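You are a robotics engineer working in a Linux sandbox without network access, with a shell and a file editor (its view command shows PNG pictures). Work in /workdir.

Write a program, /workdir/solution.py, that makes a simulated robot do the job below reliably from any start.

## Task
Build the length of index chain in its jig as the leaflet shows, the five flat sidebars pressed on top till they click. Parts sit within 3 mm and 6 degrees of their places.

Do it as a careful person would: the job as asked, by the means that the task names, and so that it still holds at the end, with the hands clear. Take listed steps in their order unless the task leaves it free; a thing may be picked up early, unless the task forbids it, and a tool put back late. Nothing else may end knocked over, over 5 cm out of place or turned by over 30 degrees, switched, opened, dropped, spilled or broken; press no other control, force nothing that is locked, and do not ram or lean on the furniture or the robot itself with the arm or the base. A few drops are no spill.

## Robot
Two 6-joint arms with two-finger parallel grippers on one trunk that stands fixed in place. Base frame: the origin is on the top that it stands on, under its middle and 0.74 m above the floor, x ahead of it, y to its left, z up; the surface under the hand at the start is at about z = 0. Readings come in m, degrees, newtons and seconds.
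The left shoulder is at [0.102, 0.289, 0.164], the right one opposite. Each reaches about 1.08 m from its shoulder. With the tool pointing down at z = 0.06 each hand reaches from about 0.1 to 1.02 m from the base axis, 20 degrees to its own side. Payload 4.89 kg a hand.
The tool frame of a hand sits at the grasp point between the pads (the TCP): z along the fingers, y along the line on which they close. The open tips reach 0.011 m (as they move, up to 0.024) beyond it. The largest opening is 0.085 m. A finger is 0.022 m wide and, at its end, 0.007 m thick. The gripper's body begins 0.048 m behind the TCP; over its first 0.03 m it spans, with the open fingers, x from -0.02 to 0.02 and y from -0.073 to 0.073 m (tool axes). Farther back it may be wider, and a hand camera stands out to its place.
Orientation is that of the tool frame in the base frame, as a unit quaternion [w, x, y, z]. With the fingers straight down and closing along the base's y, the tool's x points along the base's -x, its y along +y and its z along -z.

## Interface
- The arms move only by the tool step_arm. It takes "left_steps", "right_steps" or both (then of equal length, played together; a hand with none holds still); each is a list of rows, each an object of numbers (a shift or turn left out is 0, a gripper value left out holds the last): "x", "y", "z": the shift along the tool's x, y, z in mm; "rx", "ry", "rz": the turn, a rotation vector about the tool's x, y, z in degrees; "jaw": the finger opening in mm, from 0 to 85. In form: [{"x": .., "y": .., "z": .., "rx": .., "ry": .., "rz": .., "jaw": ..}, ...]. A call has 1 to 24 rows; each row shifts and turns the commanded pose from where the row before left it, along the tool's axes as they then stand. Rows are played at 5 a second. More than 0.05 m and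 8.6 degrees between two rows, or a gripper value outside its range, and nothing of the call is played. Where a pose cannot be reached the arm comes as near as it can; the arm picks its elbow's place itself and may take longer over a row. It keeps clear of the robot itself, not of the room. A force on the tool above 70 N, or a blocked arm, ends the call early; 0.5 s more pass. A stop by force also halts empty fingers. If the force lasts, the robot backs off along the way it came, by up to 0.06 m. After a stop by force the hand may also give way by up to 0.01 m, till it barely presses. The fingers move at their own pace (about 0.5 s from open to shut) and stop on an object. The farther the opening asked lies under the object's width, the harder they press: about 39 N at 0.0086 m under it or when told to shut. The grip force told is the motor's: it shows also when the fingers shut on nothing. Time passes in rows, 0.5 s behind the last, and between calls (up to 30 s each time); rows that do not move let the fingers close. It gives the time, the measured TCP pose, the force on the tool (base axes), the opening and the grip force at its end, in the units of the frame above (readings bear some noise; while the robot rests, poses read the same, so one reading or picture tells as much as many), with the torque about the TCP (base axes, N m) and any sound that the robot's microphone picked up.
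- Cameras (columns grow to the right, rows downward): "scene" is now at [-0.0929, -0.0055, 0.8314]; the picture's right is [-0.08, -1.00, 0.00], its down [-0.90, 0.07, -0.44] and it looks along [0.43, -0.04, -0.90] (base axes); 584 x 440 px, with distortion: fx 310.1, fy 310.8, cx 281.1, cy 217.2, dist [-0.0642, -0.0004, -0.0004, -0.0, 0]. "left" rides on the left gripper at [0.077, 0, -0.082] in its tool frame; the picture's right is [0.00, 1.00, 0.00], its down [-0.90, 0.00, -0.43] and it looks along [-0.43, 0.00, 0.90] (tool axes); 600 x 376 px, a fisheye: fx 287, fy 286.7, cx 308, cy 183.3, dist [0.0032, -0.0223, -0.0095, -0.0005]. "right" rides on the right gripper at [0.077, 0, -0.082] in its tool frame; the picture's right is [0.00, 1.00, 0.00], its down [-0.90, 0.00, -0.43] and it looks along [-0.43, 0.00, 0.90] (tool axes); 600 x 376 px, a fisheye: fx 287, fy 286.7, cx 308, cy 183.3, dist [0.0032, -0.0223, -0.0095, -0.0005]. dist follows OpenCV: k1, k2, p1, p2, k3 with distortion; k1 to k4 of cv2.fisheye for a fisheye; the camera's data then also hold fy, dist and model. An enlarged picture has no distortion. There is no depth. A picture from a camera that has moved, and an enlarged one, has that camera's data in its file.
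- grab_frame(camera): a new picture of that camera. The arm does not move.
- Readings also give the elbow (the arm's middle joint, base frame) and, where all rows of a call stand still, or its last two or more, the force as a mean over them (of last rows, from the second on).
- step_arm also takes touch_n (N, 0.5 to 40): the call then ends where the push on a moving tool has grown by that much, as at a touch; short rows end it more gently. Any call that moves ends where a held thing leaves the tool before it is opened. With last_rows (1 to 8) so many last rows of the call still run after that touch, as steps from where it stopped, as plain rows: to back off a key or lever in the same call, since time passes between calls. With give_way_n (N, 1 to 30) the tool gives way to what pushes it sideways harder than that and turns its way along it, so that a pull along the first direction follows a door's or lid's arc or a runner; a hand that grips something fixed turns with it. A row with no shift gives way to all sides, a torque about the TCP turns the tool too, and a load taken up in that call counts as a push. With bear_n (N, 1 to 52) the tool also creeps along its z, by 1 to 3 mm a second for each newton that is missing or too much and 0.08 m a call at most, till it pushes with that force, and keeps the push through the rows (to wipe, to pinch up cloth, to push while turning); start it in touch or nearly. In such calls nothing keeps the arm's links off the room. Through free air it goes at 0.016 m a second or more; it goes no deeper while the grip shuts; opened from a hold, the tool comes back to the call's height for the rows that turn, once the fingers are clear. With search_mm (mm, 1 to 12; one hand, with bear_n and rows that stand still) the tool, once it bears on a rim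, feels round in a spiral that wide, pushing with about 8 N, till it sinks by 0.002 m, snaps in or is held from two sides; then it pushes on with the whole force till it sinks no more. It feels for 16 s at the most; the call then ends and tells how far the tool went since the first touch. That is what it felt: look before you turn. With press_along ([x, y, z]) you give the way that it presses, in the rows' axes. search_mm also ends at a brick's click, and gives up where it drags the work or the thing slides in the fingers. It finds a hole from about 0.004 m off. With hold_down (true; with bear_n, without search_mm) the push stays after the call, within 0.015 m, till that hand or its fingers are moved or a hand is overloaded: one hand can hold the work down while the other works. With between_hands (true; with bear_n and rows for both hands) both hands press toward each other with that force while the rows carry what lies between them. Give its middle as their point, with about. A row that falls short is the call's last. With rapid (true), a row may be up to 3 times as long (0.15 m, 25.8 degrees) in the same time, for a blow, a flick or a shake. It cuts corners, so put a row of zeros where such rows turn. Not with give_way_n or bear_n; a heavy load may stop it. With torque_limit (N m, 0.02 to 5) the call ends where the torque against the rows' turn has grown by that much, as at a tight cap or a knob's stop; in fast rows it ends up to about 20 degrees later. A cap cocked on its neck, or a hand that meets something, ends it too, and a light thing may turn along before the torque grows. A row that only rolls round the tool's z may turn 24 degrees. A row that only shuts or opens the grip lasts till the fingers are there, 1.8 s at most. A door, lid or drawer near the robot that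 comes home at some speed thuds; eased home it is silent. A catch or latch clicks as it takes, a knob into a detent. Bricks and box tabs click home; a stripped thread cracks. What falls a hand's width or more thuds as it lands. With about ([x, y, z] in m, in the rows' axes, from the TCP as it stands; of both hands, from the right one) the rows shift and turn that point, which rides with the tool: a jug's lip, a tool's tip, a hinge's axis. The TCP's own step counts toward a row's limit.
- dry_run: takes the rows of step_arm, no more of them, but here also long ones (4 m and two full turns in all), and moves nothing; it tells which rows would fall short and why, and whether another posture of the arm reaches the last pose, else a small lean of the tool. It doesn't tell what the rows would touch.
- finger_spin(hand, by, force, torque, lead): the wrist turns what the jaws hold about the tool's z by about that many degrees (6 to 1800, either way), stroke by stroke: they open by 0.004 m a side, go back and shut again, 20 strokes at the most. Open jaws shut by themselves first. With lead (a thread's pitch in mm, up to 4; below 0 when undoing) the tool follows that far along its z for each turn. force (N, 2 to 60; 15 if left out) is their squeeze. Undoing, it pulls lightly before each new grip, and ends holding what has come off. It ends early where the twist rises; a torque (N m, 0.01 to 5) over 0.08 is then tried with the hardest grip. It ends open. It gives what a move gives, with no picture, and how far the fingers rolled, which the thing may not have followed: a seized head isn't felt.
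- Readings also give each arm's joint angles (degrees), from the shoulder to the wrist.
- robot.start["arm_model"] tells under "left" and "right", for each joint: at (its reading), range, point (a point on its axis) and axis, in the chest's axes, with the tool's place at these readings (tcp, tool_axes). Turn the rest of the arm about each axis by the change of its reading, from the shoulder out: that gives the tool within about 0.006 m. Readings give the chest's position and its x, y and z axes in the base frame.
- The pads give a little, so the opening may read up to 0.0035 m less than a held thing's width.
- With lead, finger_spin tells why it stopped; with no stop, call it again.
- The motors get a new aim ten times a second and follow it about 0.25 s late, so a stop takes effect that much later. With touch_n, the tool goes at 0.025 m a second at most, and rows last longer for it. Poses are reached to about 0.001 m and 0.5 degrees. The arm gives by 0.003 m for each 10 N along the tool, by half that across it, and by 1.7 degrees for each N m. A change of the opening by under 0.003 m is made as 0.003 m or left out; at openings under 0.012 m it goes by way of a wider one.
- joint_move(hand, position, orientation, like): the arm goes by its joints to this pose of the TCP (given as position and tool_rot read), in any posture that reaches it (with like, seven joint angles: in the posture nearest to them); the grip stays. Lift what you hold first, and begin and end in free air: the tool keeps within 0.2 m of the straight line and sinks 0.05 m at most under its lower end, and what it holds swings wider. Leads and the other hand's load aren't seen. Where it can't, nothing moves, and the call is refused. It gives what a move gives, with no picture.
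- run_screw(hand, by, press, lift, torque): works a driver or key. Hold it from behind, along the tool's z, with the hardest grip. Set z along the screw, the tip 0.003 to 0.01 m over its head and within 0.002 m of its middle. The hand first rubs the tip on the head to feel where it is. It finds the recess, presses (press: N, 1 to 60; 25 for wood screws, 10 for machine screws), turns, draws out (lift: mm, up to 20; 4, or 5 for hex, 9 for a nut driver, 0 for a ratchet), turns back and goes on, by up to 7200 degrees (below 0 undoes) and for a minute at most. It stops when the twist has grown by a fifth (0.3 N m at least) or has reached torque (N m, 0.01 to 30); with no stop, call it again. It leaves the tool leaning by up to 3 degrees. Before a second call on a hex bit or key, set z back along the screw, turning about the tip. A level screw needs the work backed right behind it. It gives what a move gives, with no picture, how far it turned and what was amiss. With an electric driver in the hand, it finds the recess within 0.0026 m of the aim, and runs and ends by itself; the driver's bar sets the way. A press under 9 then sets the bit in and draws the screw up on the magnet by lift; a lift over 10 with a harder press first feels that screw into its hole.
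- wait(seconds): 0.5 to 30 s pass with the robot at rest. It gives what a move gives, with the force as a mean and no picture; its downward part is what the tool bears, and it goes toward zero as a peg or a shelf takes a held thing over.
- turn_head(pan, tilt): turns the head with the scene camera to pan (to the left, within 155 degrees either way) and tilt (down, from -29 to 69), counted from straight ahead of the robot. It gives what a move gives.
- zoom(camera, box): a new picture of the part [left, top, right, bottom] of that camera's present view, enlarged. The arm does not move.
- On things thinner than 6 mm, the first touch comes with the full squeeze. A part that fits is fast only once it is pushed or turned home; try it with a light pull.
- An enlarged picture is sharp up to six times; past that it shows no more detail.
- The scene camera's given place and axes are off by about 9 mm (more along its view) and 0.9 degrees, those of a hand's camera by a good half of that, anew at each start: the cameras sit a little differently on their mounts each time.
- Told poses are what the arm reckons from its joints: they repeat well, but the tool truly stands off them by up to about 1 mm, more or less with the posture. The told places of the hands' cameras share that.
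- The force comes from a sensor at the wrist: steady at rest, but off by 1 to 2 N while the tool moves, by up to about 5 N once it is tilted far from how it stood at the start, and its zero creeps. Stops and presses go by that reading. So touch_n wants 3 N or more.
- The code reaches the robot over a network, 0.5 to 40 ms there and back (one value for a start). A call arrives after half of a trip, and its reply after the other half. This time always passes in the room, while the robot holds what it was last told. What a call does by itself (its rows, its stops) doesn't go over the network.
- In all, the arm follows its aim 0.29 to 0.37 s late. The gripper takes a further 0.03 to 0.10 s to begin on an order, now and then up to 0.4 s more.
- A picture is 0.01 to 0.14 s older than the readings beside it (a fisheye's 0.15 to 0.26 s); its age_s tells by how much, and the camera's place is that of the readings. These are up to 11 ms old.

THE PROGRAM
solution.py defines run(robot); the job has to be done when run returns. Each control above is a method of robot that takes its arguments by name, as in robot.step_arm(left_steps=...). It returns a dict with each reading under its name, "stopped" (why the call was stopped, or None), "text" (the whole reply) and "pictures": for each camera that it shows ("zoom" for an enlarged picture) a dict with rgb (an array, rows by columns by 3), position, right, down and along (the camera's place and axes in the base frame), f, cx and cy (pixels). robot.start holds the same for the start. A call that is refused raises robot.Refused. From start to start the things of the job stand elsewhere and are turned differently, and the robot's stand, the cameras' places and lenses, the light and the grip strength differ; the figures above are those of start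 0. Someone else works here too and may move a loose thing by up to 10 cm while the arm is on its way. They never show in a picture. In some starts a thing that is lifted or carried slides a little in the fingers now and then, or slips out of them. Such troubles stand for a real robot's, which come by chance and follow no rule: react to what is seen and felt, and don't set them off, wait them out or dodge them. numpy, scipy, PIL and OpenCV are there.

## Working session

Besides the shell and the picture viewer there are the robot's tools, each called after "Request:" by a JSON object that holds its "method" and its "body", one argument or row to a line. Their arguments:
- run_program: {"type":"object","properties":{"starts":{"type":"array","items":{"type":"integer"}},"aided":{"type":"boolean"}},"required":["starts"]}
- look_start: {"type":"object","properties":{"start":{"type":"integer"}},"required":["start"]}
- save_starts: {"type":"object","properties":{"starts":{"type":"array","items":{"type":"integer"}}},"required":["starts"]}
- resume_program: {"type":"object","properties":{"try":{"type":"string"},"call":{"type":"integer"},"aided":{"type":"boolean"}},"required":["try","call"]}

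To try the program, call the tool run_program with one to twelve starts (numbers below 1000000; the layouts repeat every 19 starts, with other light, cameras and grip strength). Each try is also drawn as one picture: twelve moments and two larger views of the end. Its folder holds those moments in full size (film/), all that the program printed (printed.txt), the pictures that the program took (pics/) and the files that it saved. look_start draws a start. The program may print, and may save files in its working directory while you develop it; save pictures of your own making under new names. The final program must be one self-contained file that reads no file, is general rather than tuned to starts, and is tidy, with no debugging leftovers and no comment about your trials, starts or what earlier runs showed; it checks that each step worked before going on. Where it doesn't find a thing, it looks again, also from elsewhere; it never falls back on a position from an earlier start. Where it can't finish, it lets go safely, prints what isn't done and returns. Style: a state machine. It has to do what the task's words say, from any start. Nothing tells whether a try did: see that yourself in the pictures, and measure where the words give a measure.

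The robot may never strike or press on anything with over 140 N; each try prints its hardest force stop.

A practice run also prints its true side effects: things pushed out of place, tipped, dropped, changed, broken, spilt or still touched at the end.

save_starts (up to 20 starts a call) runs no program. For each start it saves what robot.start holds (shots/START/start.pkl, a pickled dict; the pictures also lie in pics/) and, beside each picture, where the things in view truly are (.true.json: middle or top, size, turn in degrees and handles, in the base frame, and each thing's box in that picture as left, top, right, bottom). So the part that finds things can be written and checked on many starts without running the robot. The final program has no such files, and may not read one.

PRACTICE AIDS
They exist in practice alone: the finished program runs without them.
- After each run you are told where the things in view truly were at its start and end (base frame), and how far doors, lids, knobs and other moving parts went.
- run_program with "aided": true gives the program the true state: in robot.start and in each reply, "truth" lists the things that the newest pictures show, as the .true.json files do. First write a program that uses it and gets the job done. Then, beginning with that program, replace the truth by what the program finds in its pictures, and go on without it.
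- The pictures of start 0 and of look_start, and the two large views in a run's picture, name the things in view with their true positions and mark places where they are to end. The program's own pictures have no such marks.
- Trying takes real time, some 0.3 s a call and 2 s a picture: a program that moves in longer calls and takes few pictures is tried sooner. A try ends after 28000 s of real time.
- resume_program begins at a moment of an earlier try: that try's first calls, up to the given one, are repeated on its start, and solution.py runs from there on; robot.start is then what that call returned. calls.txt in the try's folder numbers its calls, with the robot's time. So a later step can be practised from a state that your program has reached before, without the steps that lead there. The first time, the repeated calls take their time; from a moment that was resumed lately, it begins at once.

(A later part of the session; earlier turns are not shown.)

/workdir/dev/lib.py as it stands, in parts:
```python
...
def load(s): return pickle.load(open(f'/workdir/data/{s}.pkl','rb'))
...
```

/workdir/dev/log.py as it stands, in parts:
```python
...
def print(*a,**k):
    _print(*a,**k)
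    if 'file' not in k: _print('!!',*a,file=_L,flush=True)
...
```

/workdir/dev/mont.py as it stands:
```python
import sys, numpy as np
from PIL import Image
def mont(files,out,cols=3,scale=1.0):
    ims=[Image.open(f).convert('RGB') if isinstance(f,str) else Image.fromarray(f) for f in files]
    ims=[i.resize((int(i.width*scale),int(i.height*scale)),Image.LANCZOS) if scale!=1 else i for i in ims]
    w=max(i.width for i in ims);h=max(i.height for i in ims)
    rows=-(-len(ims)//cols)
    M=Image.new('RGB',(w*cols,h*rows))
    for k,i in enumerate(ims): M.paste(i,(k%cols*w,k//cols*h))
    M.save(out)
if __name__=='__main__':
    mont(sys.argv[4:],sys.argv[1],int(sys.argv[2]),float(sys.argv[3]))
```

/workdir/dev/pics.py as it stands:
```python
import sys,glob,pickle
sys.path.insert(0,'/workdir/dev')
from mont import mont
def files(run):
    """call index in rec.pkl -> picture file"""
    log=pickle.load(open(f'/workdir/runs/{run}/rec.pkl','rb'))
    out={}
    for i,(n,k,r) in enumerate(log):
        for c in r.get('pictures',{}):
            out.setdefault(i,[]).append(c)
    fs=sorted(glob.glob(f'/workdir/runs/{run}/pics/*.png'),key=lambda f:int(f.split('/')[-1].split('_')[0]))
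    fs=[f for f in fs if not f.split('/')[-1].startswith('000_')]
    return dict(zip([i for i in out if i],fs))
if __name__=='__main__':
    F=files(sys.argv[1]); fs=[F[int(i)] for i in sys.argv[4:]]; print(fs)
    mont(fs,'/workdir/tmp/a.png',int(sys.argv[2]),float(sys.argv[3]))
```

View /workdir/runs/018_start27/film.png

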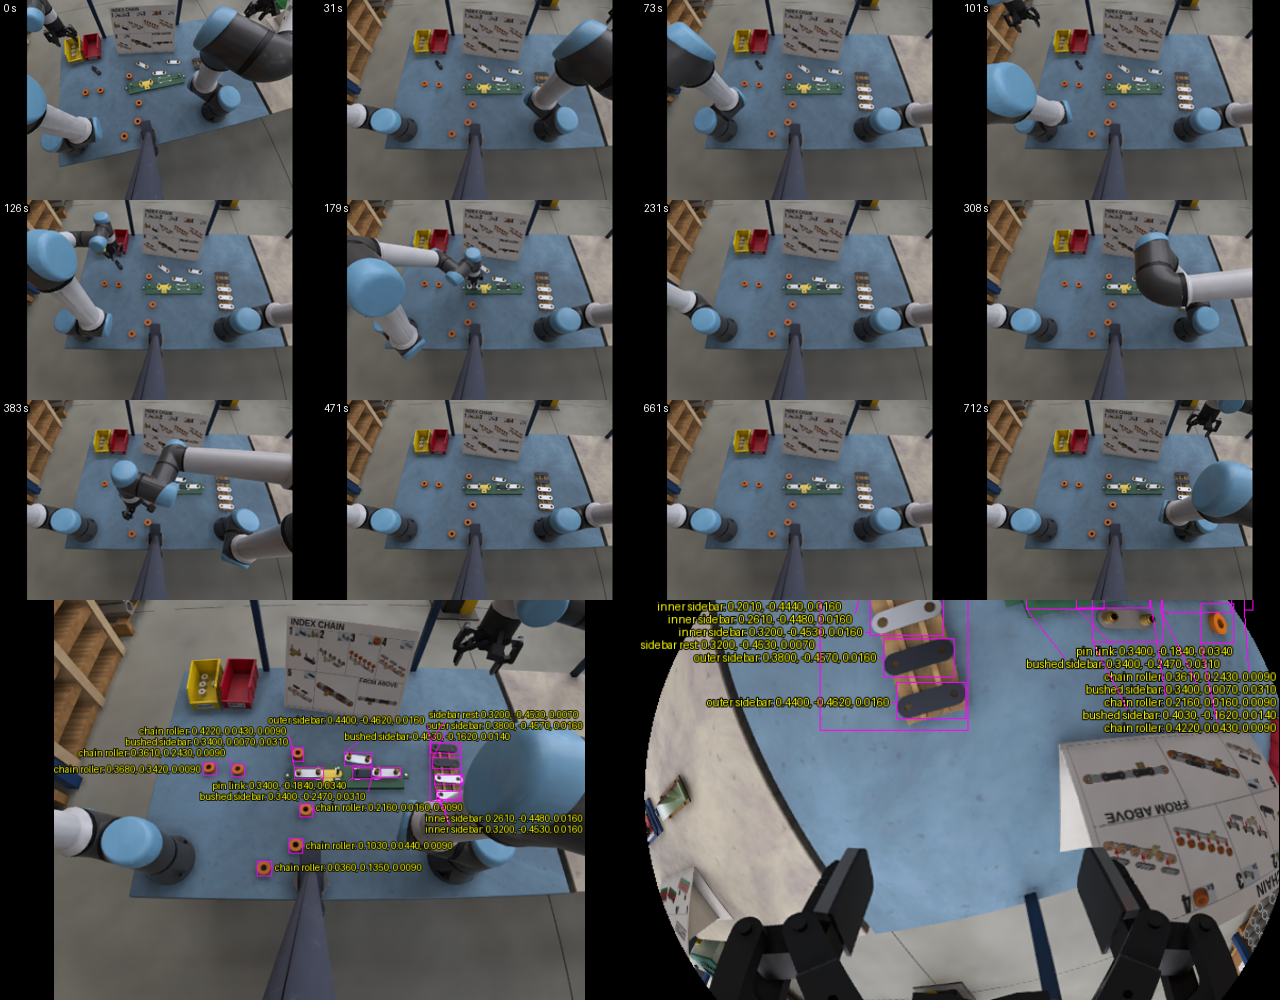

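```bash
cd /workdir && grep -n '!!' runs/018_start37/log.txt | head -5; awk '/inner sidebar \[/{f=1} f' runs/018_start37/log.txt | head -120 | cut -c1-260
```

```text
226:!! INSERT: the left arm fell short
252:!! PRESS: the inner sidebar did not click home
264:!! INSPECT: the inner sidebar is not where it was seen
277:!! INSPECT: the inner sidebar is not where it was seen
286:!! INSPECT: the inner sidebar is not where it was seen
   grip left inner sidebar [  80.5 -203.    14.   105. ] 180 0 0 room 16.4
INSPECT call 368 t=466.5 left
   fit 370 inner sidebar [  80.45 -203.92   14.31  102.13   -0.     -0.  ] d [-0.05  0.58  0.31  2.13 -0.   -0.  ] rim/marks 1.0 1.0
GRASP call 371 t=466.5 left
   feel 373 False z 33.2 left -0.1 [-0.3, -0.7, 0.3] 
   held guess [  0.04   0.   -18.99   0.    -0.     0.  ] 30.0 46.9
CARRY call 375 t=473.5 left
AIM call 379 t=476.2 left
   fit 380 inner sidebar [ -0.15   0.13 -19.37  -0.12  -0.01  -0.01] d [-0.19  0.13 -0.38 -0.12 -0.01 -0.01] rim/marks 0.82 1.0
   stud [ 0.72 -0.25] 1.0
   stud [ 0.36 -0.61] 0.88
   target (4, 5) [ 0.54 -0.43  0.   -0.32  0.    0.  ]
INSERT call 380 t=476.2 left
   feel 383 True z 61.3 left 3.3 [0.2, -0.2, 1.1] [240.48  52.05  41.93 -90.52  -0.01  -0.17]
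VERIFY call 385 t=485.1 left
   fit 386 inner sidebar [240.44  52.16  42.38 -90.45   0.38   0.11] d [ 0.62 -0.13  0.68 -0.13  0.38  0.11] rim/marks 1.0 1.0
PRESS call 386 t=485.1 left
   feel 389 True z 70.9 left 4.1 [-0.5, -0.4, 1.2] 
   heard 392 snap 42
   fit 395 inner sidebar [240.5   52.57  41.15 -90.44   0.39   0.09] d [ 0.69  0.29 -0.55 -0.12  0.39  0.09] rim/marks 1.0 0.93
CHOOSE call 395 t=498.0 left
   grip left inner sidebar [ 197.5 -179.    14.   100. ] 180 0 0 room 13.4
INSPECT call 397 t=500.6 left
   fit 399 inner sidebar [ 197.93 -178.58   14.11  102.11   -0.      0.  ] d [ 0.43  0.42  0.11  2.11 -0.    0.  ] rim/marks 1.0 1.0
GRASP call 400 t=500.6 left
   feel 402 False z 32.9 left -0.2 [-0.5, -0.2, -0.2] 
   held guess [  0.08   0.   -18.89   0.     0.09   0.  ] 30.0 47.0
CARRY call 404 t=507.6 left
AIM call 408 t=510.5 left
   fit 409 inner sidebar [  0.1    0.12 -18.85  -0.13   0.06  -0.13] d [ 0.02  0.12  0.04 -0.13 -0.03 -0.13] rim/marks 0.82 0.98
   stud [0.34 0.08] 1.0
   stud [0.57 0.57] 1.0
   target (2, 3) [0.45 0.33 0.   0.45 0.   0.  ]
INSERT call 409 t=510.5 left
   feel 416 True z 60.9 left 3.3 [-0.3, -0.5, 0.4] [240.63 178.75  42.05 -89.64  -0.1    0.19]
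VERIFY call 418 t=523.4 left
   fit 419 inner sidebar [240.47 179.07  42.4  -89.58   0.18  -0.12] d [-0.09 -0.3   0.7  -0.03  0.18 -0.12] rim/marks 1.0 0.91
PRESS call 419 t=523.4 left
   feel 422 True z 70.8 left 4.2 [-0.2, -0.2, 0.7] 
   heard 425 snap 42
   fit 428 inner sidebar [240.95 178.82  41.41 -89.73   0.23  -0.39] d [ 0.39 -0.55 -0.29 -0.18  0.23 -0.39] rim/marks 0.97 0.89
CHOOSE call 428 t=536.1 left
   grip left inner sidebar [ 139.  -189.5   14.   100. ] 180 0 0 room 64.8
INSPECT call 430 t=539.4 left
   fit 432 inner sidebar [ 139.34 -191.21   14.16  102.13   -0.      0.  ] d [ 0.34 -0.21  0.16  2.13 -0.    0.  ] rim/marks 1.0 1.0
GRASP call 433 t=539.4 left
   feel 436 False z 33.5 left 0.4 [0.3, 0.2, 0.2] 
   held guess [  0.41   0.   -19.44   0.    -0.09   0.  ] 30.0 46.7
CARRY call 438 t=547.7 left
AIM call 441 t=551.2 left
   fit 442 inner sidebar [  0.28   0.13 -19.4   -0.13  -0.13  -0.04] d [-0.13  0.13  0.04 -0.13 -0.04 -0.04] rim/marks 0.79 0.91
   stud [-0.06  1.27] 0.45
   stud [0.41 0.32] 1.0
   target (0, 1) [0.21 0.16 0.   0.28 0.   0.  ]
INSERT call 442 t=551.2 left
!! INSERT: the left arm fell short
RECOVER call 445 t=557.5 left
CARRY call 446 t=558.8 left
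SET_DOWN call 448 t=558.8 left
   fit 449 inner sidebar [  0.15   0.19 -19.16  -0.03   0.03   0.04] d [-0.13  0.06  0.24  0.11  0.16  0.08] rim/marks 0.69 0.98
   feel 453 True z 23.7 left 9.5 [-0.3, -0.6, 0.4] [359.75 240.59   4.54   0.2    0.03   0.04]
CHOOSE call 455 t=569.2 left
   grip left inner sidebar [360. 240.   0.   0.] 0 0 0 room 31.1
INSPECT call 457 t=570.5 left
   fit 459 inner sidebar [360.07 240.22   0.32   0.31   0.    -0.  ] d [ 0.07  0.22  0.32  0.31  0.   -0.  ] rim/marks 1.0 1.0
GRASP call 460 t=570.5 left
   feel 462 True z 22.5 left 4.5 [-0.4, 0.6, 0.6] 
   held guess [ -0.08   0.   -23.68   0.     0.11   0.  ] 30.0 46.9
CARRY call 465 t=578.9 left
AIM call 467 t=582.5 left
   fit 468 inner sidebar [ -0.25   0.03 -23.74   0.07   0.18  -0.12] d [-0.18  0.03 -0.06  0.07  0.07 -0.12] rim/marks 0.82 0.91
   stud [ 0.04 -0.25] 0.57
   stud [ 0.32 -0.02] 1.0
   target (0, 1) [  0.16  -0.01   0.   179.98   0.     0.  ]
INSERT call 468 t=582.5 left
   feel 475 True z 65.9 left 3.5 [0.4, -0.1, 1.0] [239.87 306.51  42.16  90.23   0.02  -0.12]
VERIFY call 477 t=595.4 left
   fit 478 inner sidebar [239.78 306.16  42.6   90.3    0.35  -0.29] d [-0.42 -0.5   0.9   0.31  0.35 -0.29] rim/marks 1.0 0.96
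PRESS call 478 t=595.4 left
   feel 481 True z 70.9 left 4.2 [0.2, 0.0, 1.0] 
   fit 489 inner sidebar [240.73 306.38  42.25  90.55   0.27  -0.62] d [ 0.53 -0.28  0.55  0.56  0.27 -0.62] rim/marks 1.0 1.0
!! PRESS: the inner sidebar did not click home
RECOVER call 489 t=608.2 left
CHOOSE call 490 t=609.3 left
SEARCH call 490 t=609.3 left
   parts [('outer', 256, -168, 105, 0.83), ('outer', 315, -154, 105, 0.85)]
CHOOSE call 501 t=620.2 left
SEARCH call 501 t=620.2 left
CHOOSE call 506 t=636.4 left
   grip left inner sidebar [-156.5 -216.     0.    45. ] 180 0 0 room 45.1
INSPECT call 516 t=644.2 left
   fit 518 inner sidebar [-165.03 -221.96    0.     41.05    0.     -0.  ] d [-8.53 -5.96  0.   -3.95  0.   -0.  ] rim/marks 0.0 0.07
   fit 518 outer sidebar [-165.48 -221.46   -0.     45.42   -0.      0.  ] d [-8.98 -5.46 -0.    0.42 -0.    0.  ] rim/marks 0.0 0.05
!! INSPECT: the inner sidebar is not where it was seen
RECOVER call 518 t=644.2 left
CHOOSE call 519 t=645.7 left
SEARCH call 519 t=645.7 left
CHOOSE call 531 t=657.6 left
SEARCH call 531 t=657.6 left
CHOOSE call 541 t=665.5 left
SEARCH call 541 t=665.5 left
CHOOSE call 546 t=676.0 left
   grip left inner sidebar [-68.  760.5   0.  155. ] 0 0 0 room 64.0
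INSPECT call 548 t=679.4 left
   fit 550 inner sidebar [-64.  755.5   0.  155.    0.    0. ] d [ 4. -5.  0.  0.  0.  0.] rim/marks 0.0 0.0
   fit 550 outer sidebar [-63.76 767.31  -0.01 154.48   0.    -0.  ] d [ 4.24  6.81 -0.01 -0.52  0.   -0.  ] rim/marks 0.0 0.0
!! INSPECT: the inner sidebar is not where it was seen
RECOVER call 550 t=679.4 left
CHOOSE call 551 t=680.7 left
SEARCH call 655 t=775.8 right
CHOOSE call 659 t=782.9 right
   grip right inner sidebar [ -66.5 -745.5    0.    25. ] 180 0 0 room 50.0
INSPECT call 661 t=786.1 right
   fit 663 inner sidebar [ -73.2  -751.74   -0.05   20.98   -0.      0.  ] d [-6.7  -6.24 -0.05 -4.02 -0.    0.  ] rim/marks 0.0 0.0
   fit 663 outer sidebar [ -75.78 -748.81   -0.09   24.     -0.      0.  ] d [-9.28 -3.31 -0.09 -1.   -0.    0.  ] rim/marks 0.0 0.0
!! INSPECT: the inner sidebar is not where it was seen
RECOVER call 663 t=786.1 right
CHOOSE call 664 t=787.4 right
SEARCH call 755 t=843.2 left
CHOOSE call 758 t=848.4 left
```

```bash
cd /workdir && for s in 30 34 33; do echo == $s; grep -B8 -A14 '!! [A-Z]*:' runs/018_start$s/log.txt | cut -c1-230; done
```

```text
== 30
   grip left roller [471. 239.   0.   0.] 0 0 0 room 64.3
INSPECT call 227 t=340.6 left
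   fit 229 roller [472.84 239.86  -0.31  -0.03  -0.     0.  ] d [ 0.34  0.86 -0.31  0.   -0.    0.  ] rim/marks 0.97 0.93
GRASP call 230 t=340.6 left
   feel 232 False z 23.2 left 0.2 [0.1, 0.2, -0.1] 
   held guess [ -0.76   0.   -23.62   0.     0.     0.  ] 39.5 40.0
CARRY call 234 t=348.8 left
   stop 236 stopped in row 4 (left hand): the held thing left the tool; the commanded pose is now the measured one
!! CARRY: stopped in row 4 (left hand): the held thing left the tool; the commanded pose is now the measured one
RECOVER call 236 t=350.1 left
CHOOSE call 237 t=351.4 left
   grip left roller [391.5 402.    0.    0. ] 20 0 0 room 41.9
INSPECT call 239 t=354.0 left
   fit 241 roller [392.04 403.05  -0.78  20.01  -0.     0.  ] d [ 0.54  1.05 -0.78  0.   -0.    0.  ] rim/marks 0.92 0.97
GRASP call 242 t=354.0 left
   feel 245 False z 23.1 left 0.6 [0.1, 0.1, -0.2] 
   held guess [ -0.36   0.   -23.98   0.    -0.     0.  ] 38.5 40.5
CARRY call 247 t=363.0 left
AIM call 249 t=367.5 left
   fit 250 roller [ -0.5   -0.59 -23.81  -0.    -0.09  -0.08] d [-0.14 -0.59  0.17 -0.   -0.09 -0.08] rim/marks 0.81 0.82
   stud [-0.37  0.21] 1.0
   target (3,) [-0.37  0.21  0.    0.    0.    0.  ]
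INSERT call 250 t=367.5 left
--
   fit 472 outer sidebar [340.09 -55.94  46.01  89.95   0.32   0.22] d [ 0.22  0.45 -0.49  0.02  0.32  0.22] rim/marks 0.99 0.55
CHOOSE call 472 t=701.0 right
   grip right outer sidebar [ 454.5 -444.5   14.   110. ] 180 0 0 room 74.0
INSPECT call 475 t=707.8 right
   fit 477 outer sidebar [ 455.28 -446.65   14.02  107.72   -0.      0.  ] d [ 0.78  0.85  0.02 -2.28 -0.    0.  ] rim/marks 0.88 1.0
GRASP call 478 t=707.8 right
   feel 480 False z 32.9 left -0.1 [-0.2, 0.0, 0.2] 
   stop 482 stopped in row 4 (right hand): the held thing left the tool; the commanded pose is now the measured one
!! GRASP: stopped in row 4 (right hand): the held thing left the tool; the commanded pose is now the measured one
RECOVER call 482 t=714.6 right
CHOOSE call 483 t=715.7 right
SEARCH call 483 t=715.7 right
   parts [('outer', 458, -450, 105, 0.92)]
CHOOSE call 494 t=726.2 right
   grip right outer sidebar [ 457.5 -450.5   14.   105. ] 180 0 0 room 74.0
INSPECT call 498 t=742.5 right
   fit 500 outer sidebar [ 459.29 -448.94   14.13  106.75   -0.     -0.  ] d [ 0.29 -1.44  0.13  1.75 -0.   -0.  ] rim/marks 0.93 0.98
GRASP call 501 t=742.5 right
   feel 503 True z 36.2 left 3.1 [0.4, -0.6, 0.4] 
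   held guess [  0.1    0.   -23.57   0.    -0.     0.  ] 29.9 40.7
CARRY call 506 t=751.2 right
AIM call 509 t=757.8 right
   fit 510 outer sidebar [ -0.89   0.37 -24.83  -0.04  -2.13  -0.08] d [-1.    0.37 -1.26 -0.04 -2.13 -0.08] rim/marks 0.81 0.34
== 34
   fit 138 bushed sidebar [ 339.84 -246.7    17.67  -90.03    2.02   -0.17] d [-0.27  0.21 -0.13 -0.19  2.02 -0.17] rim/marks 0.84 0.59
CHOOSE call 138 t=218.8 left
   grip left bushed sidebar [ 438. -148.    0.   55.] 180 0 0 room 23.4
INSPECT call 140 t=221.5 left
   fit 142 bushed sidebar [ 438.94 -146.43    0.13   56.17   -0.      0.  ] d [ 0.94 -1.43  0.13  1.17 -0.    0.  ] rim/marks 0.9 0.99
GRASP call 143 t=221.5 left
   feel 145 True z 22.1 left 4.1 [-0.3, 0.3, 1.0] 
   stop 148 stopped in row 4 (left hand): the held thing left the tool; the commanded pose is now the measured one
!! GRASP: stopped in row 4 (left hand): the held thing left the tool; the commanded pose is now the measured one
RECOVER call 148 t=230.6 left
CHOOSE call 149 t=231.7 left
SEARCH call 149 t=231.7 left
   parts [('rolle', 158, 250, 0, 0.98), ('rolle', 200, 363, 0, 0.98), ('rolle', 172, 68, 0, 0.98), ('rolle', 268, 35, 0, 0.98), ('inner', 225, -420, 95, 0.99), ('inner', 285, -413, 95, 0.98), ('rolle', 430, 275, 0, 0.97), ('rolle'
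CHOOSE call 160 t=245.1 left
   grip left bushed sidebar [ 411.  -140.5    0.    80. ] 180 -15 0 room 0.8
INSPECT call 164 t=262.6 left
   fit 166 bushed sidebar [ 409.73 -138.97    0.14   79.69   -0.     -0.  ] d [ 0.23  1.53  0.14 -0.31 -0.   -0.  ] rim/marks 0.9 0.96
GRASP call 167 t=262.6 left
   feel 169 True z 24.2 left 4.1 [0.5, 0.0, 1.1] 
   held guess [ -1.49   0.   -25.95   0.    14.92   0.  ] 29.9 40.8
CARRY call 172 t=272.0 left
AIM call 174 t=273.5 left
   fit 175 bushed sidebar [ -1.43   0.1  -25.89   0.05  14.94  -0.08] d [ 0.06  0.1   0.06  0.05  0.02 -0.08] rim/marks 0.88 0.93
--
   fit 341 inner sidebar [ -0.15   0.34 -19.25  -0.04  -0.01  -0.26] d [ 0.28  0.34 -0.01 -0.04  0.14 -0.26] rim/marks 0.78 0.86
   stud [-0.12 -0.34] 0.64
   stud [ 0.1  -0.53] 1.0
   target (0, 1) [ -0.01  -0.44   0.   179.83   0.     0.  ]
INSERT call 341 t=523.1 right
   feel 344 True z 64.1 left 5.9 [0.1, -0.8, 1.2] [340.28   7.17  44.85  89.8    0.23  -0.02]
   stop 345 stopped in row 8 (right hand): it sank and bears again, or is held from two sides; the commanded pose is now the measured one
   searched 345 ['the right tool went since the first touch: [-0.0005, 0.0007, 0.0001]', 'stopped in row 8 (right hand): it sank and bears again, or is held from two sides; the commanded pose is now the measured one']
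!! INSERT: the inner sidebar stopped 4 mm above its seat
RECOVER call 346 t=545.9 right
CARRY call 347 t=547.2 right
AIM call 349 t=548.7 right
   fit 350 inner sidebar [ -0.15   0.33 -21.77  -0.03  -0.26  -0.32] d [ 0.   -0.01 -2.52  0.01 -0.25 -0.07] rim/marks 0.79 0.91
   stud [-0.82 -0.19] 0.62
   stud [-0.52 -0.74] 1.0
   target (0, 1) [ -0.67  -0.46   0.   179.5    0.     0.  ]
INSERT call 350 t=548.7 right
   feel 353 True z 64.2 left 3.7 [0.5, -0.8, 1.4] [339.81   7.47  42.43  89.33   0.23  -0.17]
VERIFY call 355 t=557.8 right
   fit 356 inner sidebar [339.93   7.46  42.3   89.39   0.14  -0.1 ] d [ 0.16 -0.2   0.6  -0.02  0.14 -0.1 ] rim/marks 0.99 1.0
PRESS call 356 t=557.8 right
   feel 359 True z 70.4 left 3.8 [0.3, -0.5, 1.2] 
   heard 362 snap 42
== 33
   fit 320 roller [ 340.06 -228.81   21.34   89.95   -0.28    0.01] d [ 0.22  0.08 -1.26 -0.   -0.28  0.01] rim/marks 0.97 0.82
CHOOSE call 320 t=453.8 right
   grip right inner sidebar [ 300. -325.   14.   90.] 180 0 0 room 8.2
INSPECT call 326 t=462.1 right
   fit 328 inner sidebar [ 292.43 -328.45   14.31   75.75   -0.     -0.  ] d [-0.07 -0.45  0.31  0.75 -0.   -0.  ] rim/marks 1.0 1.0
GRASP call 329 t=462.1 right
   feel 331 False z 33.8 left 0.5 [-0.1, -1.0, 1.0] 
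   stop 333 stopped in row 4 (right hand): the held thing left the tool; the commanded pose is now the measured one
!! GRASP: stopped in row 4 (right hand): the held thing left the tool; the commanded pose is now the measured one
RECOVER call 333 t=470.0 right
CHOOSE call 334 t=471.0 right
   grip left inner sidebar [ 175.5 -298.    14.    75. ] 180 0 0 room 16.4
INSPECT call 345 t=496.8 left
   fit 347 inner sidebar [ 176.48 -299.84   14.25   75.78   -0.      0.  ] d [-0.52 -0.34  0.25  0.78 -0.    0.  ] rim/marks 1.0 1.0
GRASP call 348 t=496.8 left
   feel 350 False z 33.5 left 0.3 [-0.2, -0.6, 0.5] 
   held guess [ -0.39   0.   -19.34   0.    -0.04   0.  ] 30.0 50.6
CARRY call 352 t=504.1 left
AIM call 354 t=507.1 left
   fit 355 inner sidebar [ -0.45   0.25 -19.21   0.03   0.16  -0.29] d [-0.06  0.25  0.13  0.03  0.2  -0.29] rim/marks 0.81 1.0
   stud [0.05 0.24] 0.91
   stud [-0.02  0.34] 1.0
   target (0, 1) [0.01 0.29 0.   0.09 0.   0.  ]
```

```bash
cd /workdir && python3 - <<'E'
import pickle,numpy as np
np.set_printoptions(precision=4,suppress=True,linewidth=200)
log=pickle.load(open('runs/018_start37/rec.pkl','rb'))
for i in list(range(386,395))+list(range(441,448))+list(range(478,489)):
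    n,k,r=log[i]
    kk={a:b for a,b in k.items() if not a.endswith('steps')}
    print(i,n,kk,len(k.get('left_steps',[])),r.get('time_s'),r.get('left_position'),r.get('left_ft_force'),r.get('left_ft_torque'),r.get('left_joint angles'),r.get('stopped'),r.get('heard'))
    if i in (444,445,447): print(r['text'][:900])
E
python3 dev/pics.py 018_start37 2 1 478 489 419 428
```

```text
386 zoom {'camera': 'left', 'box': [232, 80, 352, 274]} 0 None None None None None None None
387 step_arm {} 1 486.4 [0.2394, 0.0517, 0.1] [-0.2, 0.0, -0.3] [-0.01, 0.0, -0.01] [44.9, -2.4, 0.0, 131.3, 128.9, 90.0, -45.5] None None
388 step_arm {} 3 487.7 [0.2394, 0.0527, 0.0801] [0.1, 0.1, 0.3] [-0.01, 0.04, 0.0] [44.8, -0.1, 0.0, 133.0, 132.8, 90.0, -45.6] None None
389 step_arm {'touch_n': 5} 8 489.8 [0.2401, 0.0522, 0.0709] [-0.5, -0.4, 1.2] [0.03, -0.07, 0.0] [44.8, 1.2, 0.0, 133.5, 134.7, 90.0, -45.6] stopped in row 8 (left hand): the force on the tool changed by as much as was asked; the commanded pose now lies on the row's line, as far along as the tool got None
390 step_arm {'bear_n': 30, 'press_along': [1.4983114032014072e-06, 0.0004240226790973475, 0.9999999101012571]} 8 492.1 [0.2403, 0.0521, 0.0705] [-2.9, 6.1, 29.0] [0.12, -0.01, 0.02] [44.9, 1.3, 0.0, 133.6, 135.0, 90.1, -45.5] None None
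391 step_arm {} 3 493.3 [0.2405, 0.052, 0.0714] [-0.4, -0.1, 0.6] [0.02, -0.04, 0.0] [44.8, 1.1, 0.0, 133.4, 134.5, 90.0, -45.6] None None
392 step_arm {'bear_n': 42, 'press_along': [1.4983114032014072e-06, 0.0004240226790973475, 0.9999999101012571]} 8 495.6 [0.2405, 0.0524, 0.0697] [-8.1, 8.5, 42.4] [0.21, 0.16, 0.01] [44.8, 1.4, 0.0, 133.6, 135.0, 90.0, -45.7] None snap
393 step_arm {} 3 496.8 [0.2405, 0.0521, 0.0726] [-0.3, -0.2, -0.8] [0.03, -0.02, 0.0] [44.8, 1.0, 0.0, 133.4, 134.3, 90.0, -45.7] None None
394 step_arm {} 3 498.0 [0.2404, 0.0526, 0.0997] [-0.3, 0.2, -0.4] [-0.03, -0.02, -0.01] [44.7, -2.4, 0.0, 131.4, 128.9, 90.0, -45.7] None None
441 step_arm {} 14 551.2 [0.2923, 0.2753, 0.0948] [-0.2, -0.4, -1.3] [0.05, -0.02, -0.01] [2.8, -27.3, 0.0, 148.7, 121.3, 90.2, -87.3] None None
442 zoom {'camera': 'left', 'box': [155, 51, 356, 319]} 0 None None None None None None None
443 step_arm {} 4 553.1 [0.2409, 0.3069, 0.0867] [0.1, -0.7, -0.9] [0.1, 0.02, -0.01] [-6.9, -45.3, 0.0, 155.3, 110.0, 90.0, -96.5] None None
444 step_arm {} 3 554.3 [0.2403, 0.3067, 0.0784] [-0.3, -0.1, -1.0] [0.02, -0.02, 0.0] [-6.9, -44.5, 0.0, 156.5, 112.0, 90.0, -96.5] None None
time_s: 554.3
left_position: [0.2403, 0.3067, 0.0784]
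left_tool_rot: [0.0, 0.705, 0.709, 0.0]
left_ft_force: [-0.3, -0.1, -1.0]
left_mean force: [-0.01, -0.3, -1.0]
left_ft_torque: [0.02, -0.02, 0.0]
left_opening: 0.03
left_grasp_force: 46.6
left_joint angles: [-6.9, -44.5, 0.0, 156.5, 112.0, 90.0, -96.5]
left_elbow: [-0.235, 0.3772, 0.4669]
right_position: [-0.3819, -0.6548, 0.5995]
right_tool_rot: [0.001, 0.994, 0.108, 0.0]
right_ft_force: [-0.9, -0.4, 0.5]
right_mean force: [-0.92, -0.51, 0.55]
right_ft_torque: [0.09, -0.12, -0.01]
right_opening: 0.052
right_grasp_force: 0.1
right_joint angles: [-167.6, 12.3, 0.0, 35.7, 48.0, 89.9, -0.1]
right_elbow: [-0.0271, -0.446, 0.5793]
left joints allow a turn about the tool's z of: [80.0, -60.0]
chest position: [0.0002, -0.0001, 0.164]
chest axes: [[1.0, 0.0, 0.0], [0.0, 1.0, 0.0], [0.0, 0.0, 1.0]]
head pan, tilt: [0.0, 66.1]
445 step_arm {'touch_n': 7} 13 557.5 [0.2404, 0.3065, 0.0633] [0.1, -0.5, -0.8] [0.07, 0.03, 0.01] [-6.9, -42.4, 0.0, 158.5, 116.1, 90.0, -96.5] None None
time_s: 557.5
left_position: [0.2404, 0.3065, 0.0633]
left_tool_rot: [0.0, 0.705, 0.709, 0.0]
left_ft_force: [0.1, -0.5, -0.8]
left_ft_torque: [0.07, 0.03, 0.01]
left_opening: 0.03
left_grasp_force: 46.5
left_joint angles: [-6.9, -42.4, 0.0, 158.5, 116.1, 90.0, -96.5]
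left_elbow: [-0.2229, 0.379, 0.478]
right_position: [-0.3819, -0.6548, 0.5995]
right_tool_rot: [0.001, 0.994, 0.108, 0.0]
right_ft_force: [-0.9, -0.4, 0.4]
right_ft_torque: [0.08, -0.12, 0.0]
right_opening: 0.052
right_grasp_force: 0.1
right_joint angles: [-167.6, 12.3, 0.0, 35.7, 48.0, 89.9, -0.1]
right_elbow: [-0.0271, -0.446, 0.5793]
left joints allow a turn about the tool's z of: [80.0, 0.0]
chest position: [0.0002, -0.0001, 0.164]
chest axes: [[1.0, 0.0, 0.0], [0.0, 1.0, 0.0], [0.0, 0.0, 1.0]]
head pan, tilt: [0.0, 66.1]
446 step_arm {} 3 558.8 [0.2403, 0.3067, 0.0995] [0.1, 0.1, -1.3] [-0.02, 0.02, -0.01] [-6.9, -46.7, 0.0, 153.6, 106.8, 90.0, -96.5] None None
447 dry_run {} 15 None None None None None None None
left hand would fall short: row 15 (row 15: the arm would meet the robot's body; short by 0.006 m and 0.0 degrees; no clear posture reaches the last pose from here; it does with the tool turned by [-11.0, 11.0, 0.0] degrees about the base axes)
478 zoom {'camera': 'left', 'box': [229, 81, 349, 275]} 0 None None None None None None None
479 step_arm {} 1 596.8 [0.2396, 0.3065, 0.1] [-0.3, 0.0, -0.3] [-0.01, -0.02, -0.01] [-6.5, -46.8, 0.0, 153.6, 106.8, 90.2, 83.2] None None
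480 step_arm {} 3 598.0 [0.2402, 0.3066, 0.0796] [-0.1, -0.1, 0.4] [0.01, 0.0, 0.0] [-6.5, -44.5, 0.0, 156.3, 111.8, 90.2, 83.2] None None
481 step_arm {'touch_n': 5} 8 600.0 [0.2404, 0.3065, 0.0709] [0.2, 0.0, 1.0] [-0.01, 0.01, 0.01] [-6.5, -43.2, 0.0, 157.4, 114.2, 90.2, 83.2] stopped in row 8 (left hand): the force on the tool changed by as much as was asked; the commanded pose now lies on the row's line, as far along as the tool got None
482 step_arm {'bear_n': 30, 'press_along': [0.0004243244557728074, -1.200355197263802e-06, 0.9999999099736537]} 8 601.1 [0.2409, 0.3066, 0.0706] [-6.6, 1.4, 23.7] [-0.05, 0.18, 0.0] [-6.5, -42.8, 0.0, 157.4, 114.5, 90.2, 83.2] None None
483 step_arm {} 3 602.3 [0.2402, 0.3065, 0.0727] [-0.1, -0.1, -0.2] [0.0, 0.0, 0.0] [-6.5, -43.6, 0.0, 157.2, 113.6, 90.2, 83.2] None None
484 step_arm {'bear_n': 42, 'press_along': [0.0004243244557728074, -1.200355197263802e-06, 0.9999999099736537]} 8 603.3 [0.2403, 0.3066, 0.0705] [-7.2, 0.9, 21.5] [-0.06, 0.12, -0.03] [-6.5, -43.1, 0.0, 157.4, 114.3, 90.2, 83.1] None None
485 step_arm {} 3 604.6 [0.2406, 0.3065, 0.0718] [-0.5, 0.5, 0.1] [-0.07, -0.04, -0.01] [-6.5, -43.3, 0.0, 157.3, 114.0, 90.2, 83.2] None None
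486 step_arm {'bear_n': 52, 'press_along': [0.0004243244557728074, -1.200355197263802e-06, 0.9999999099736537]} 8 605.7 [0.2412, 0.3068, 0.0707] [-5.4, 1.3, 23.4] [-0.07, 0.17, -0.18] [-6.5, -43.1, 0.0, 157.5, 114.5, 90.2, 83.2] None None
487 step_arm {} 3 607.0 [0.2403, 0.3065, 0.0726] [0.1, 0.4, -0.1] [-0.06, 0.03, 0.0] [-6.6, -43.8, 0.0, 157.3, 113.6, 90.2, 83.2] None None
488 step_arm {} 3 608.2 [0.2401, 0.3065, 0.0998] [0.2, 0.2, -0.8] [-0.04, 0.04, 0.0] [-6.5, -46.8, 0.0, 153.6, 106.9, 90.2, 83.3] None None
['/workdir/runs/018_start37/pics/522_zoom.png', '/workdir/runs/018_start37/pics/534_zoom.png', '/workdir/runs/018_start37/pics/461_zoom.png', '/workdir/runs/018_start37/pics/470_zoom.png']
```

View /workdir/tmp/a.png

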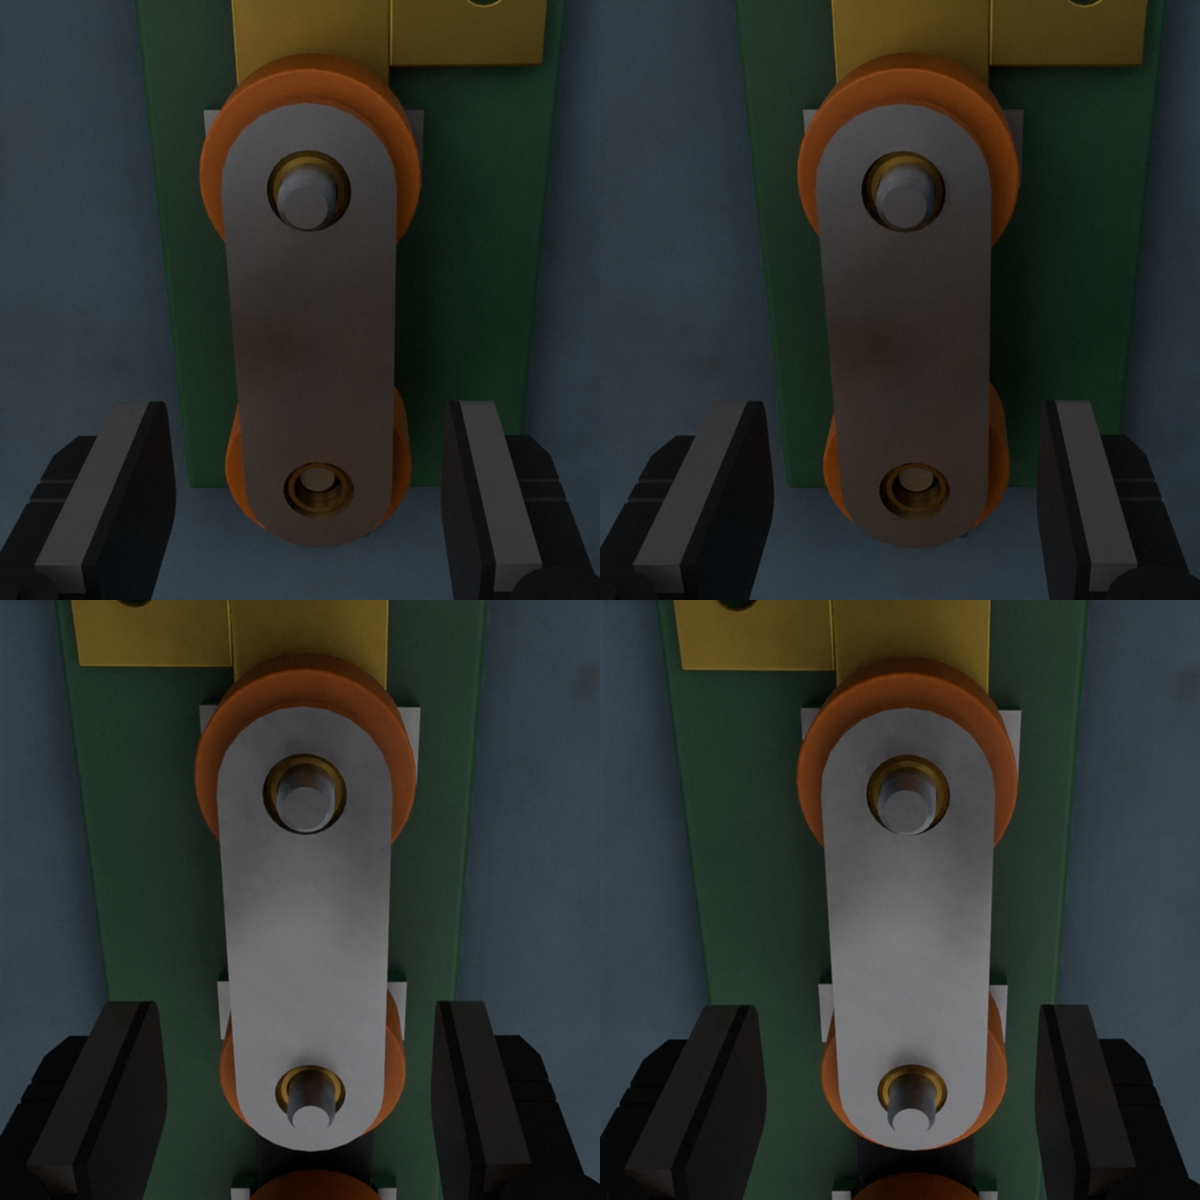

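```bash
cd /workdir && for s in 27 30 34 35 33 20 31 37; do echo == $s; awk '/^INSPECT/{i=NR} /^CHOOSE/{if(prev ~ /^INSPECT/) print "  re-choose after", prev, "|", g} /^   grip/{g=$0} /^[A-Z]/{prev=$0}' runs/018_start$s/log.txt | cut -c1-200; grep -c SET_DOWN runs/018_start$s/log.txt; grep -c ^SEARCH runs/018_start$s/log.txt; done; grep -A2 'grip.*roller' runs/018_start30/log.txt | grep fit | cut -c1-120;  grep -A2 'grip.*inner' runs/018_start33/log.txt | grep fit | cut -c1-120; grep 'parts' runs/018_start30/log.txt | tail -2 | cut -c1-300; grep -n 'stop ' runs/018_start*/log.txt | grep -v 'sank' | cut -c1-200
```

```text
== 27
0
33
== 30
1
1
== 34
0
1
== 35
0
0
== 33
0
0
== 20
  re-choose after INSPECT call 165 t=261.6 right |    grip right bushed sidebar [85.  12.5  0.  80. ] 0 15 0 room 63.9
1
0
== 31
  re-choose after INSPECT call 87 t=149.2 left |    grip left bushed sidebar [ 136.  -282.5    0.     5. ] 0 0 0 room 64.0
0
0
== 37
1
33
   fit 168 roller [150.92  16.34  -0.58 -60.02   0.     0.  ] d [ 1.42 -0.66 -0.58  0.    0.    0.  ] rim/marks 0.97 1.0
   fit 187 roller [374.   159.9   -0.76 -20.01  -0.     0.  ] d [ 0.5   0.4  -0.76 -0.   -0.    0.  ] rim/marks 0.97 0.9
   fit 210 roller [476.06 111.06  -0.59 -20.01   0.     0.  ] d [ 0.56 -0.44 -0.59  0.    0.    0.  ] rim/marks 0.98 0.9
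   fit 229 roller [472.84 239.86  -0.31  -0.03  -0.     0.  ] d [ 0.34  0.86 -0.31  0.   -0.    0.  ] rim/marks 0.97 0.9
   fit 241 roller [392.04 403.05  -0.78  20.01  -0.     0.  ] d [ 0.54  1.05 -0.78  0.   -0.    0.  ] rim/marks 0.92 0.9
   fit 261 roller [325.5  384.1   -1.07  20.02  -0.     0.  ] d [ 1.5   0.1  -1.07  0.   -0.    0.  ] rim/marks 0.95 0.8
   fit 286 roller [466.23 238.28  -0.26  -0.03  -0.     0.  ] d [ 1.23 -0.22 -0.26 -0.   -0.    0.  ] rim/marks 0.97 0.8
   fit 328 inner sidebar [ 292.43 -328.45   14.31   75.75   -0.     -0.  ] d [-0.07 -0.45  0.31  0.75 -0.   -0.  ] rim/m
   fit 347 inner sidebar [ 176.48 -299.84   14.25   75.78   -0.      0.  ] d [-0.52 -0.34  0.25  0.78 -0.    0.  ] rim/m
   fit 378 inner sidebar [ 234.54 -314.4    14.15   75.79   -0.      0.  ] d [ 0.54  0.1   0.15  0.79 -0.    0.  ] rim/m
   fit 407 inner sidebar [ 294.42 -329.11   14.2    74.62   -0.      0.  ] d [ 0.42  0.39  0.2  -0.38 -0.    0.  ] rim/m
   parts [('rolle', 326, 384, 0, 0.97), ('rolle', 152, 17, 0, 0.98), ('bushe', 109, -78, 150, 0.96), ('inner', 224, -521, 110, 0.98), ('inner', 282, -503, 110, 0.98), ('rolle', 472, 239, 0, 0.98), ('rolle', 392, 402, 0, 0.97), ('pin l', 372, 281, 40, 0.92), ('rolle', 476, 112, 0, 0.98), ('rolle', 37
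   parts [('outer', 458, -450, 105, 0.92)]
runs/018_start30/log.txt:130:   stop 236 stopped in row 4 (left hand): the held thing left the tool; the commanded pose is now the measured one
runs/018_start30/log.txt:283:   stop 482 stopped in row 4 (right hand): the held thing left the tool; the commanded pose is now the measured one
runs/018_start33/log.txt:176:   stop 333 stopped in row 4 (right hand): the held thing left the tool; the commanded pose is now the measured one
runs/018_start34/log.txt:63:   stop 148 stopped in row 4 (left hand): the held thing left the tool; the commanded pose is now the measured one
```

```bash
cd /workdir && sed -n '/^INSPECT call 87 /,+14p' runs/018_start31/log.txt | cut -c1-200; echo; sed -n '/^INSPECT call 165 /,+22p' runs/018_start20/log.txt | cut -c1-200; python3 - <<'E'
import pickle,numpy as np
for s,ii in ((30,range(232,238)),(30,range(480,484)),(33,range(331,335)),(34,range(146,150))):
    log=pickle.load(open(f'runs/018_start{s}/rec.pkl','rb'))
    for i in ii:
        n,k,r=log[i]
        h='left' if 'left_steps' in k else 'right'
        print(s,i,n,len(k.get(h+'_steps',[])),r.get('time_s'),r.get(h+'_position'),r.get(h+'_opening'),r.get(h+'_grasp_force'),r.get('stopped'),r.get('heard'))
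E
python3 - <<'E'
import pickle
log=pickle.load(open('/workdir/runs/018_start31/rec.pkl','rb'))
print([(i,n) for i,(n,k,r) in enumerate(log) if 'pictures' in r and 80<i<100])
E
```

```text
INSPECT call 87 t=149.2 left
   fit 89 bushed sidebar [ 134.38 -281.96    0.27    4.67    0.     -0.  ] d [ 1.38  0.54  0.27 -0.33  0.   -0.  ] rim/marks 0.9 1.0
CHOOSE call 90 t=149.2 left
   grip left bushed sidebar [420. 173.   0.  10.] 0 0 0 room 64.0
INSPECT call 92 t=153.4 left
   fit 94 bushed sidebar [420.56 172.08   0.21   9.64   0.    -0.  ] d [-2.44 -0.92  0.21 -0.36  0.   -0.  ] rim/marks 0.9 0.98
GRASP call 95 t=153.4 left
   feel 97 True z 22.3 left 4.3 [0.8, 0.9, 0.8] 
   held guess [  0.08   0.   -23.59   0.    -0.1    0.  ] 30.099999999999998 38.9
CARRY call 100 t=161.7 left
AIM call 102 t=165.8 left
   fit 103 bushed sidebar [  0.08  -0.   -23.7   -0.17   0.17  -0.12] d [ 0.   -0.   -0.11 -0.17  0.27 -0.12] rim/marks 0.94 0.92
   stud [-0.01 -0.19] 1.0
   stud [ 0.21 -0.13] 1.0
   target (0, 1) [ 0.1  -0.16  0.    0.05  0.    0.  ]

INSPECT call 165 t=261.6 right
   fit 167 bushed sidebar [84.23 12.2   0.13 79.03  0.    0.  ] d [-0.77  1.2   0.13 -0.97  0.    0.  ] rim/marks 0.88 0.87
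CHOOSE call 168 t=261.6 right
   grip right bushed sidebar [84.23 12.2   0.13 79.03] 0 15 22 room 63.9
INSPECT call 218 t=340.6 right
   fit 220 bushed sidebar [84.22 12.17  0.06 79.02  0.    0.  ] d [-0.01  1.46 -0.07 -0.98  0.    0.  ] rim/marks 1.0 0.97
GRASP call 221 t=340.6 right
   feel 224 True z 23.8 left 3.7 [-0.4, -0.5, 1.5] 
   held guess [-20.3    0.   -31.84   0.   -14.92   0.  ] 29.9 42.2
SET_DOWN call 227 t=350.2 right
   fit 228 bushed sidebar [-20.69   0.01 -31.67  -0.57 -15.2    0.25] d [-0.38  0.01  0.16 -0.57 -0.29  0.25] rim/marks 0.82 0.77
   feel 232 True z 25.4 left 5.3 [-0.3, 0.4, 0.9] [439.72 -80.18   0.24  44.8   -0.03  -0.16]
CHOOSE call 234 t=361.2 right
   grip right bushed sidebar [440. -80.   0.  45.] 0 0 0 room 32.8
INSPECT call 236 t=362.9 right
   fit 238 bushed sidebar [439.67 -80.18   0.01  44.83   0.     0.  ] d [ 1.17  1.32  0.01 -0.17  0.    0.  ] rim/marks 0.9 0.94
GRASP call 239 t=362.9 right
   feel 241 True z 21.6 left 3.6 [-0.1, 0.9, 0.4] 
   held guess [ -0.34   0.   -23.29   0.    -0.21   0.  ] 29.9 42.5
CARRY call 244 t=371.7 right
AIM call 246 t=374.2 right
   fit 247 bushed sidebar [ -0.59  -0.16 -23.19  -0.05  -0.05  -0.02] d [-0.25 -0.16  0.1  -0.05  0.16 -0.02] rim/marks 0.82 0.86
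   stud [-0.13 -0.05] 0.86
30 232 step_arm 11 345.6 [0.4736, 0.2401, 0.0232] 0.0515 0.1 None None
30 233 step_arm 1 347.3 [0.4736, 0.2401, 0.0233] 0.0395 40.8 None None
30 234 step_arm 4 348.8 [0.4734, 0.2401, 0.1007] 0.0395 40.0 None None
30 235 dry_run 14 None None None None None None
30 236 step_arm 15 350.1 [0.4565, 0.1596, 0.0998] 0.0 33.3 stopped in row 4 (left hand): the held thing left the tool; the commanded pose is now the measured one None
30 237 step_arm 1 351.4 [0.4566, 0.1596, 0.0998] 0.0512 0.0 None None
30 480 step_arm 11 712.4 [0.4553, -0.4463, 0.0329] 0.0421 0.2 None None
30 481 step_arm 1 713.5 [0.4553, -0.4463, 0.033] 0.0299 40.5 None None
30 482 step_arm 4 714.6 [0.4559, -0.4465, 0.0999] 0.0 31.2 stopped in row 4 (right hand): the held thing left the tool; the commanded pose is now the measured one None
30 483 step_arm 1 715.7 [0.456, -0.4464, 0.0997] 0.0424 0.1 None None
33 331 step_arm 11 467.0 [0.2925, -0.3285, 0.0338] 0.042 0.0 None None
33 332 step_arm 1 468.7 [0.2926, -0.3285, 0.0339] 0.03 51.2 None None
33 333 step_arm 4 470.0 [0.2923, -0.3284, 0.1009] 0.0 40.7 stopped in row 4 (right hand): the held thing left the tool; the commanded pose is now the measured one None
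33 334 step_arm 1 471.0 [0.2923, -0.3284, 0.1008] 0.042 0.0 None None
34 146 step_arm 1 227.7 [0.4389, -0.1467, 0.023] 0.0425 0.0 None None
34 147 step_arm 1 229.5 [0.439, -0.1467, 0.0237] 0.0299 40.2 None None
34 148 step_arm 4 230.6 [0.4388, -0.1467, 0.1002] 0.0004 6.2 stopped in row 4 (left hand): the held thing left the tool; the commanded pose is now the measured one None
34 149 step_arm 1 231.7 [0.4388, -0.1467, 0.1002] 0.042 0.0 None None
[(81, 'step_arm'), (82, 'step_arm'), (83, 'step_arm'), (84, 'step_arm'), (85, 'zoom'), (86, 'dry_run'), (87, 'step_arm'), (88, 'grab_frame'), (89, 'zoom'), (90, 'dry_run'), (91, 'dry_run'), (92, 'step_arm'), (93, 'grab_frame'), (94, 'zoom'), (95, 'dry_run'), (96, 'step_arm'), (97, 'step_arm'), (98, 'step_arm'), (99, 'step_arm')]
```

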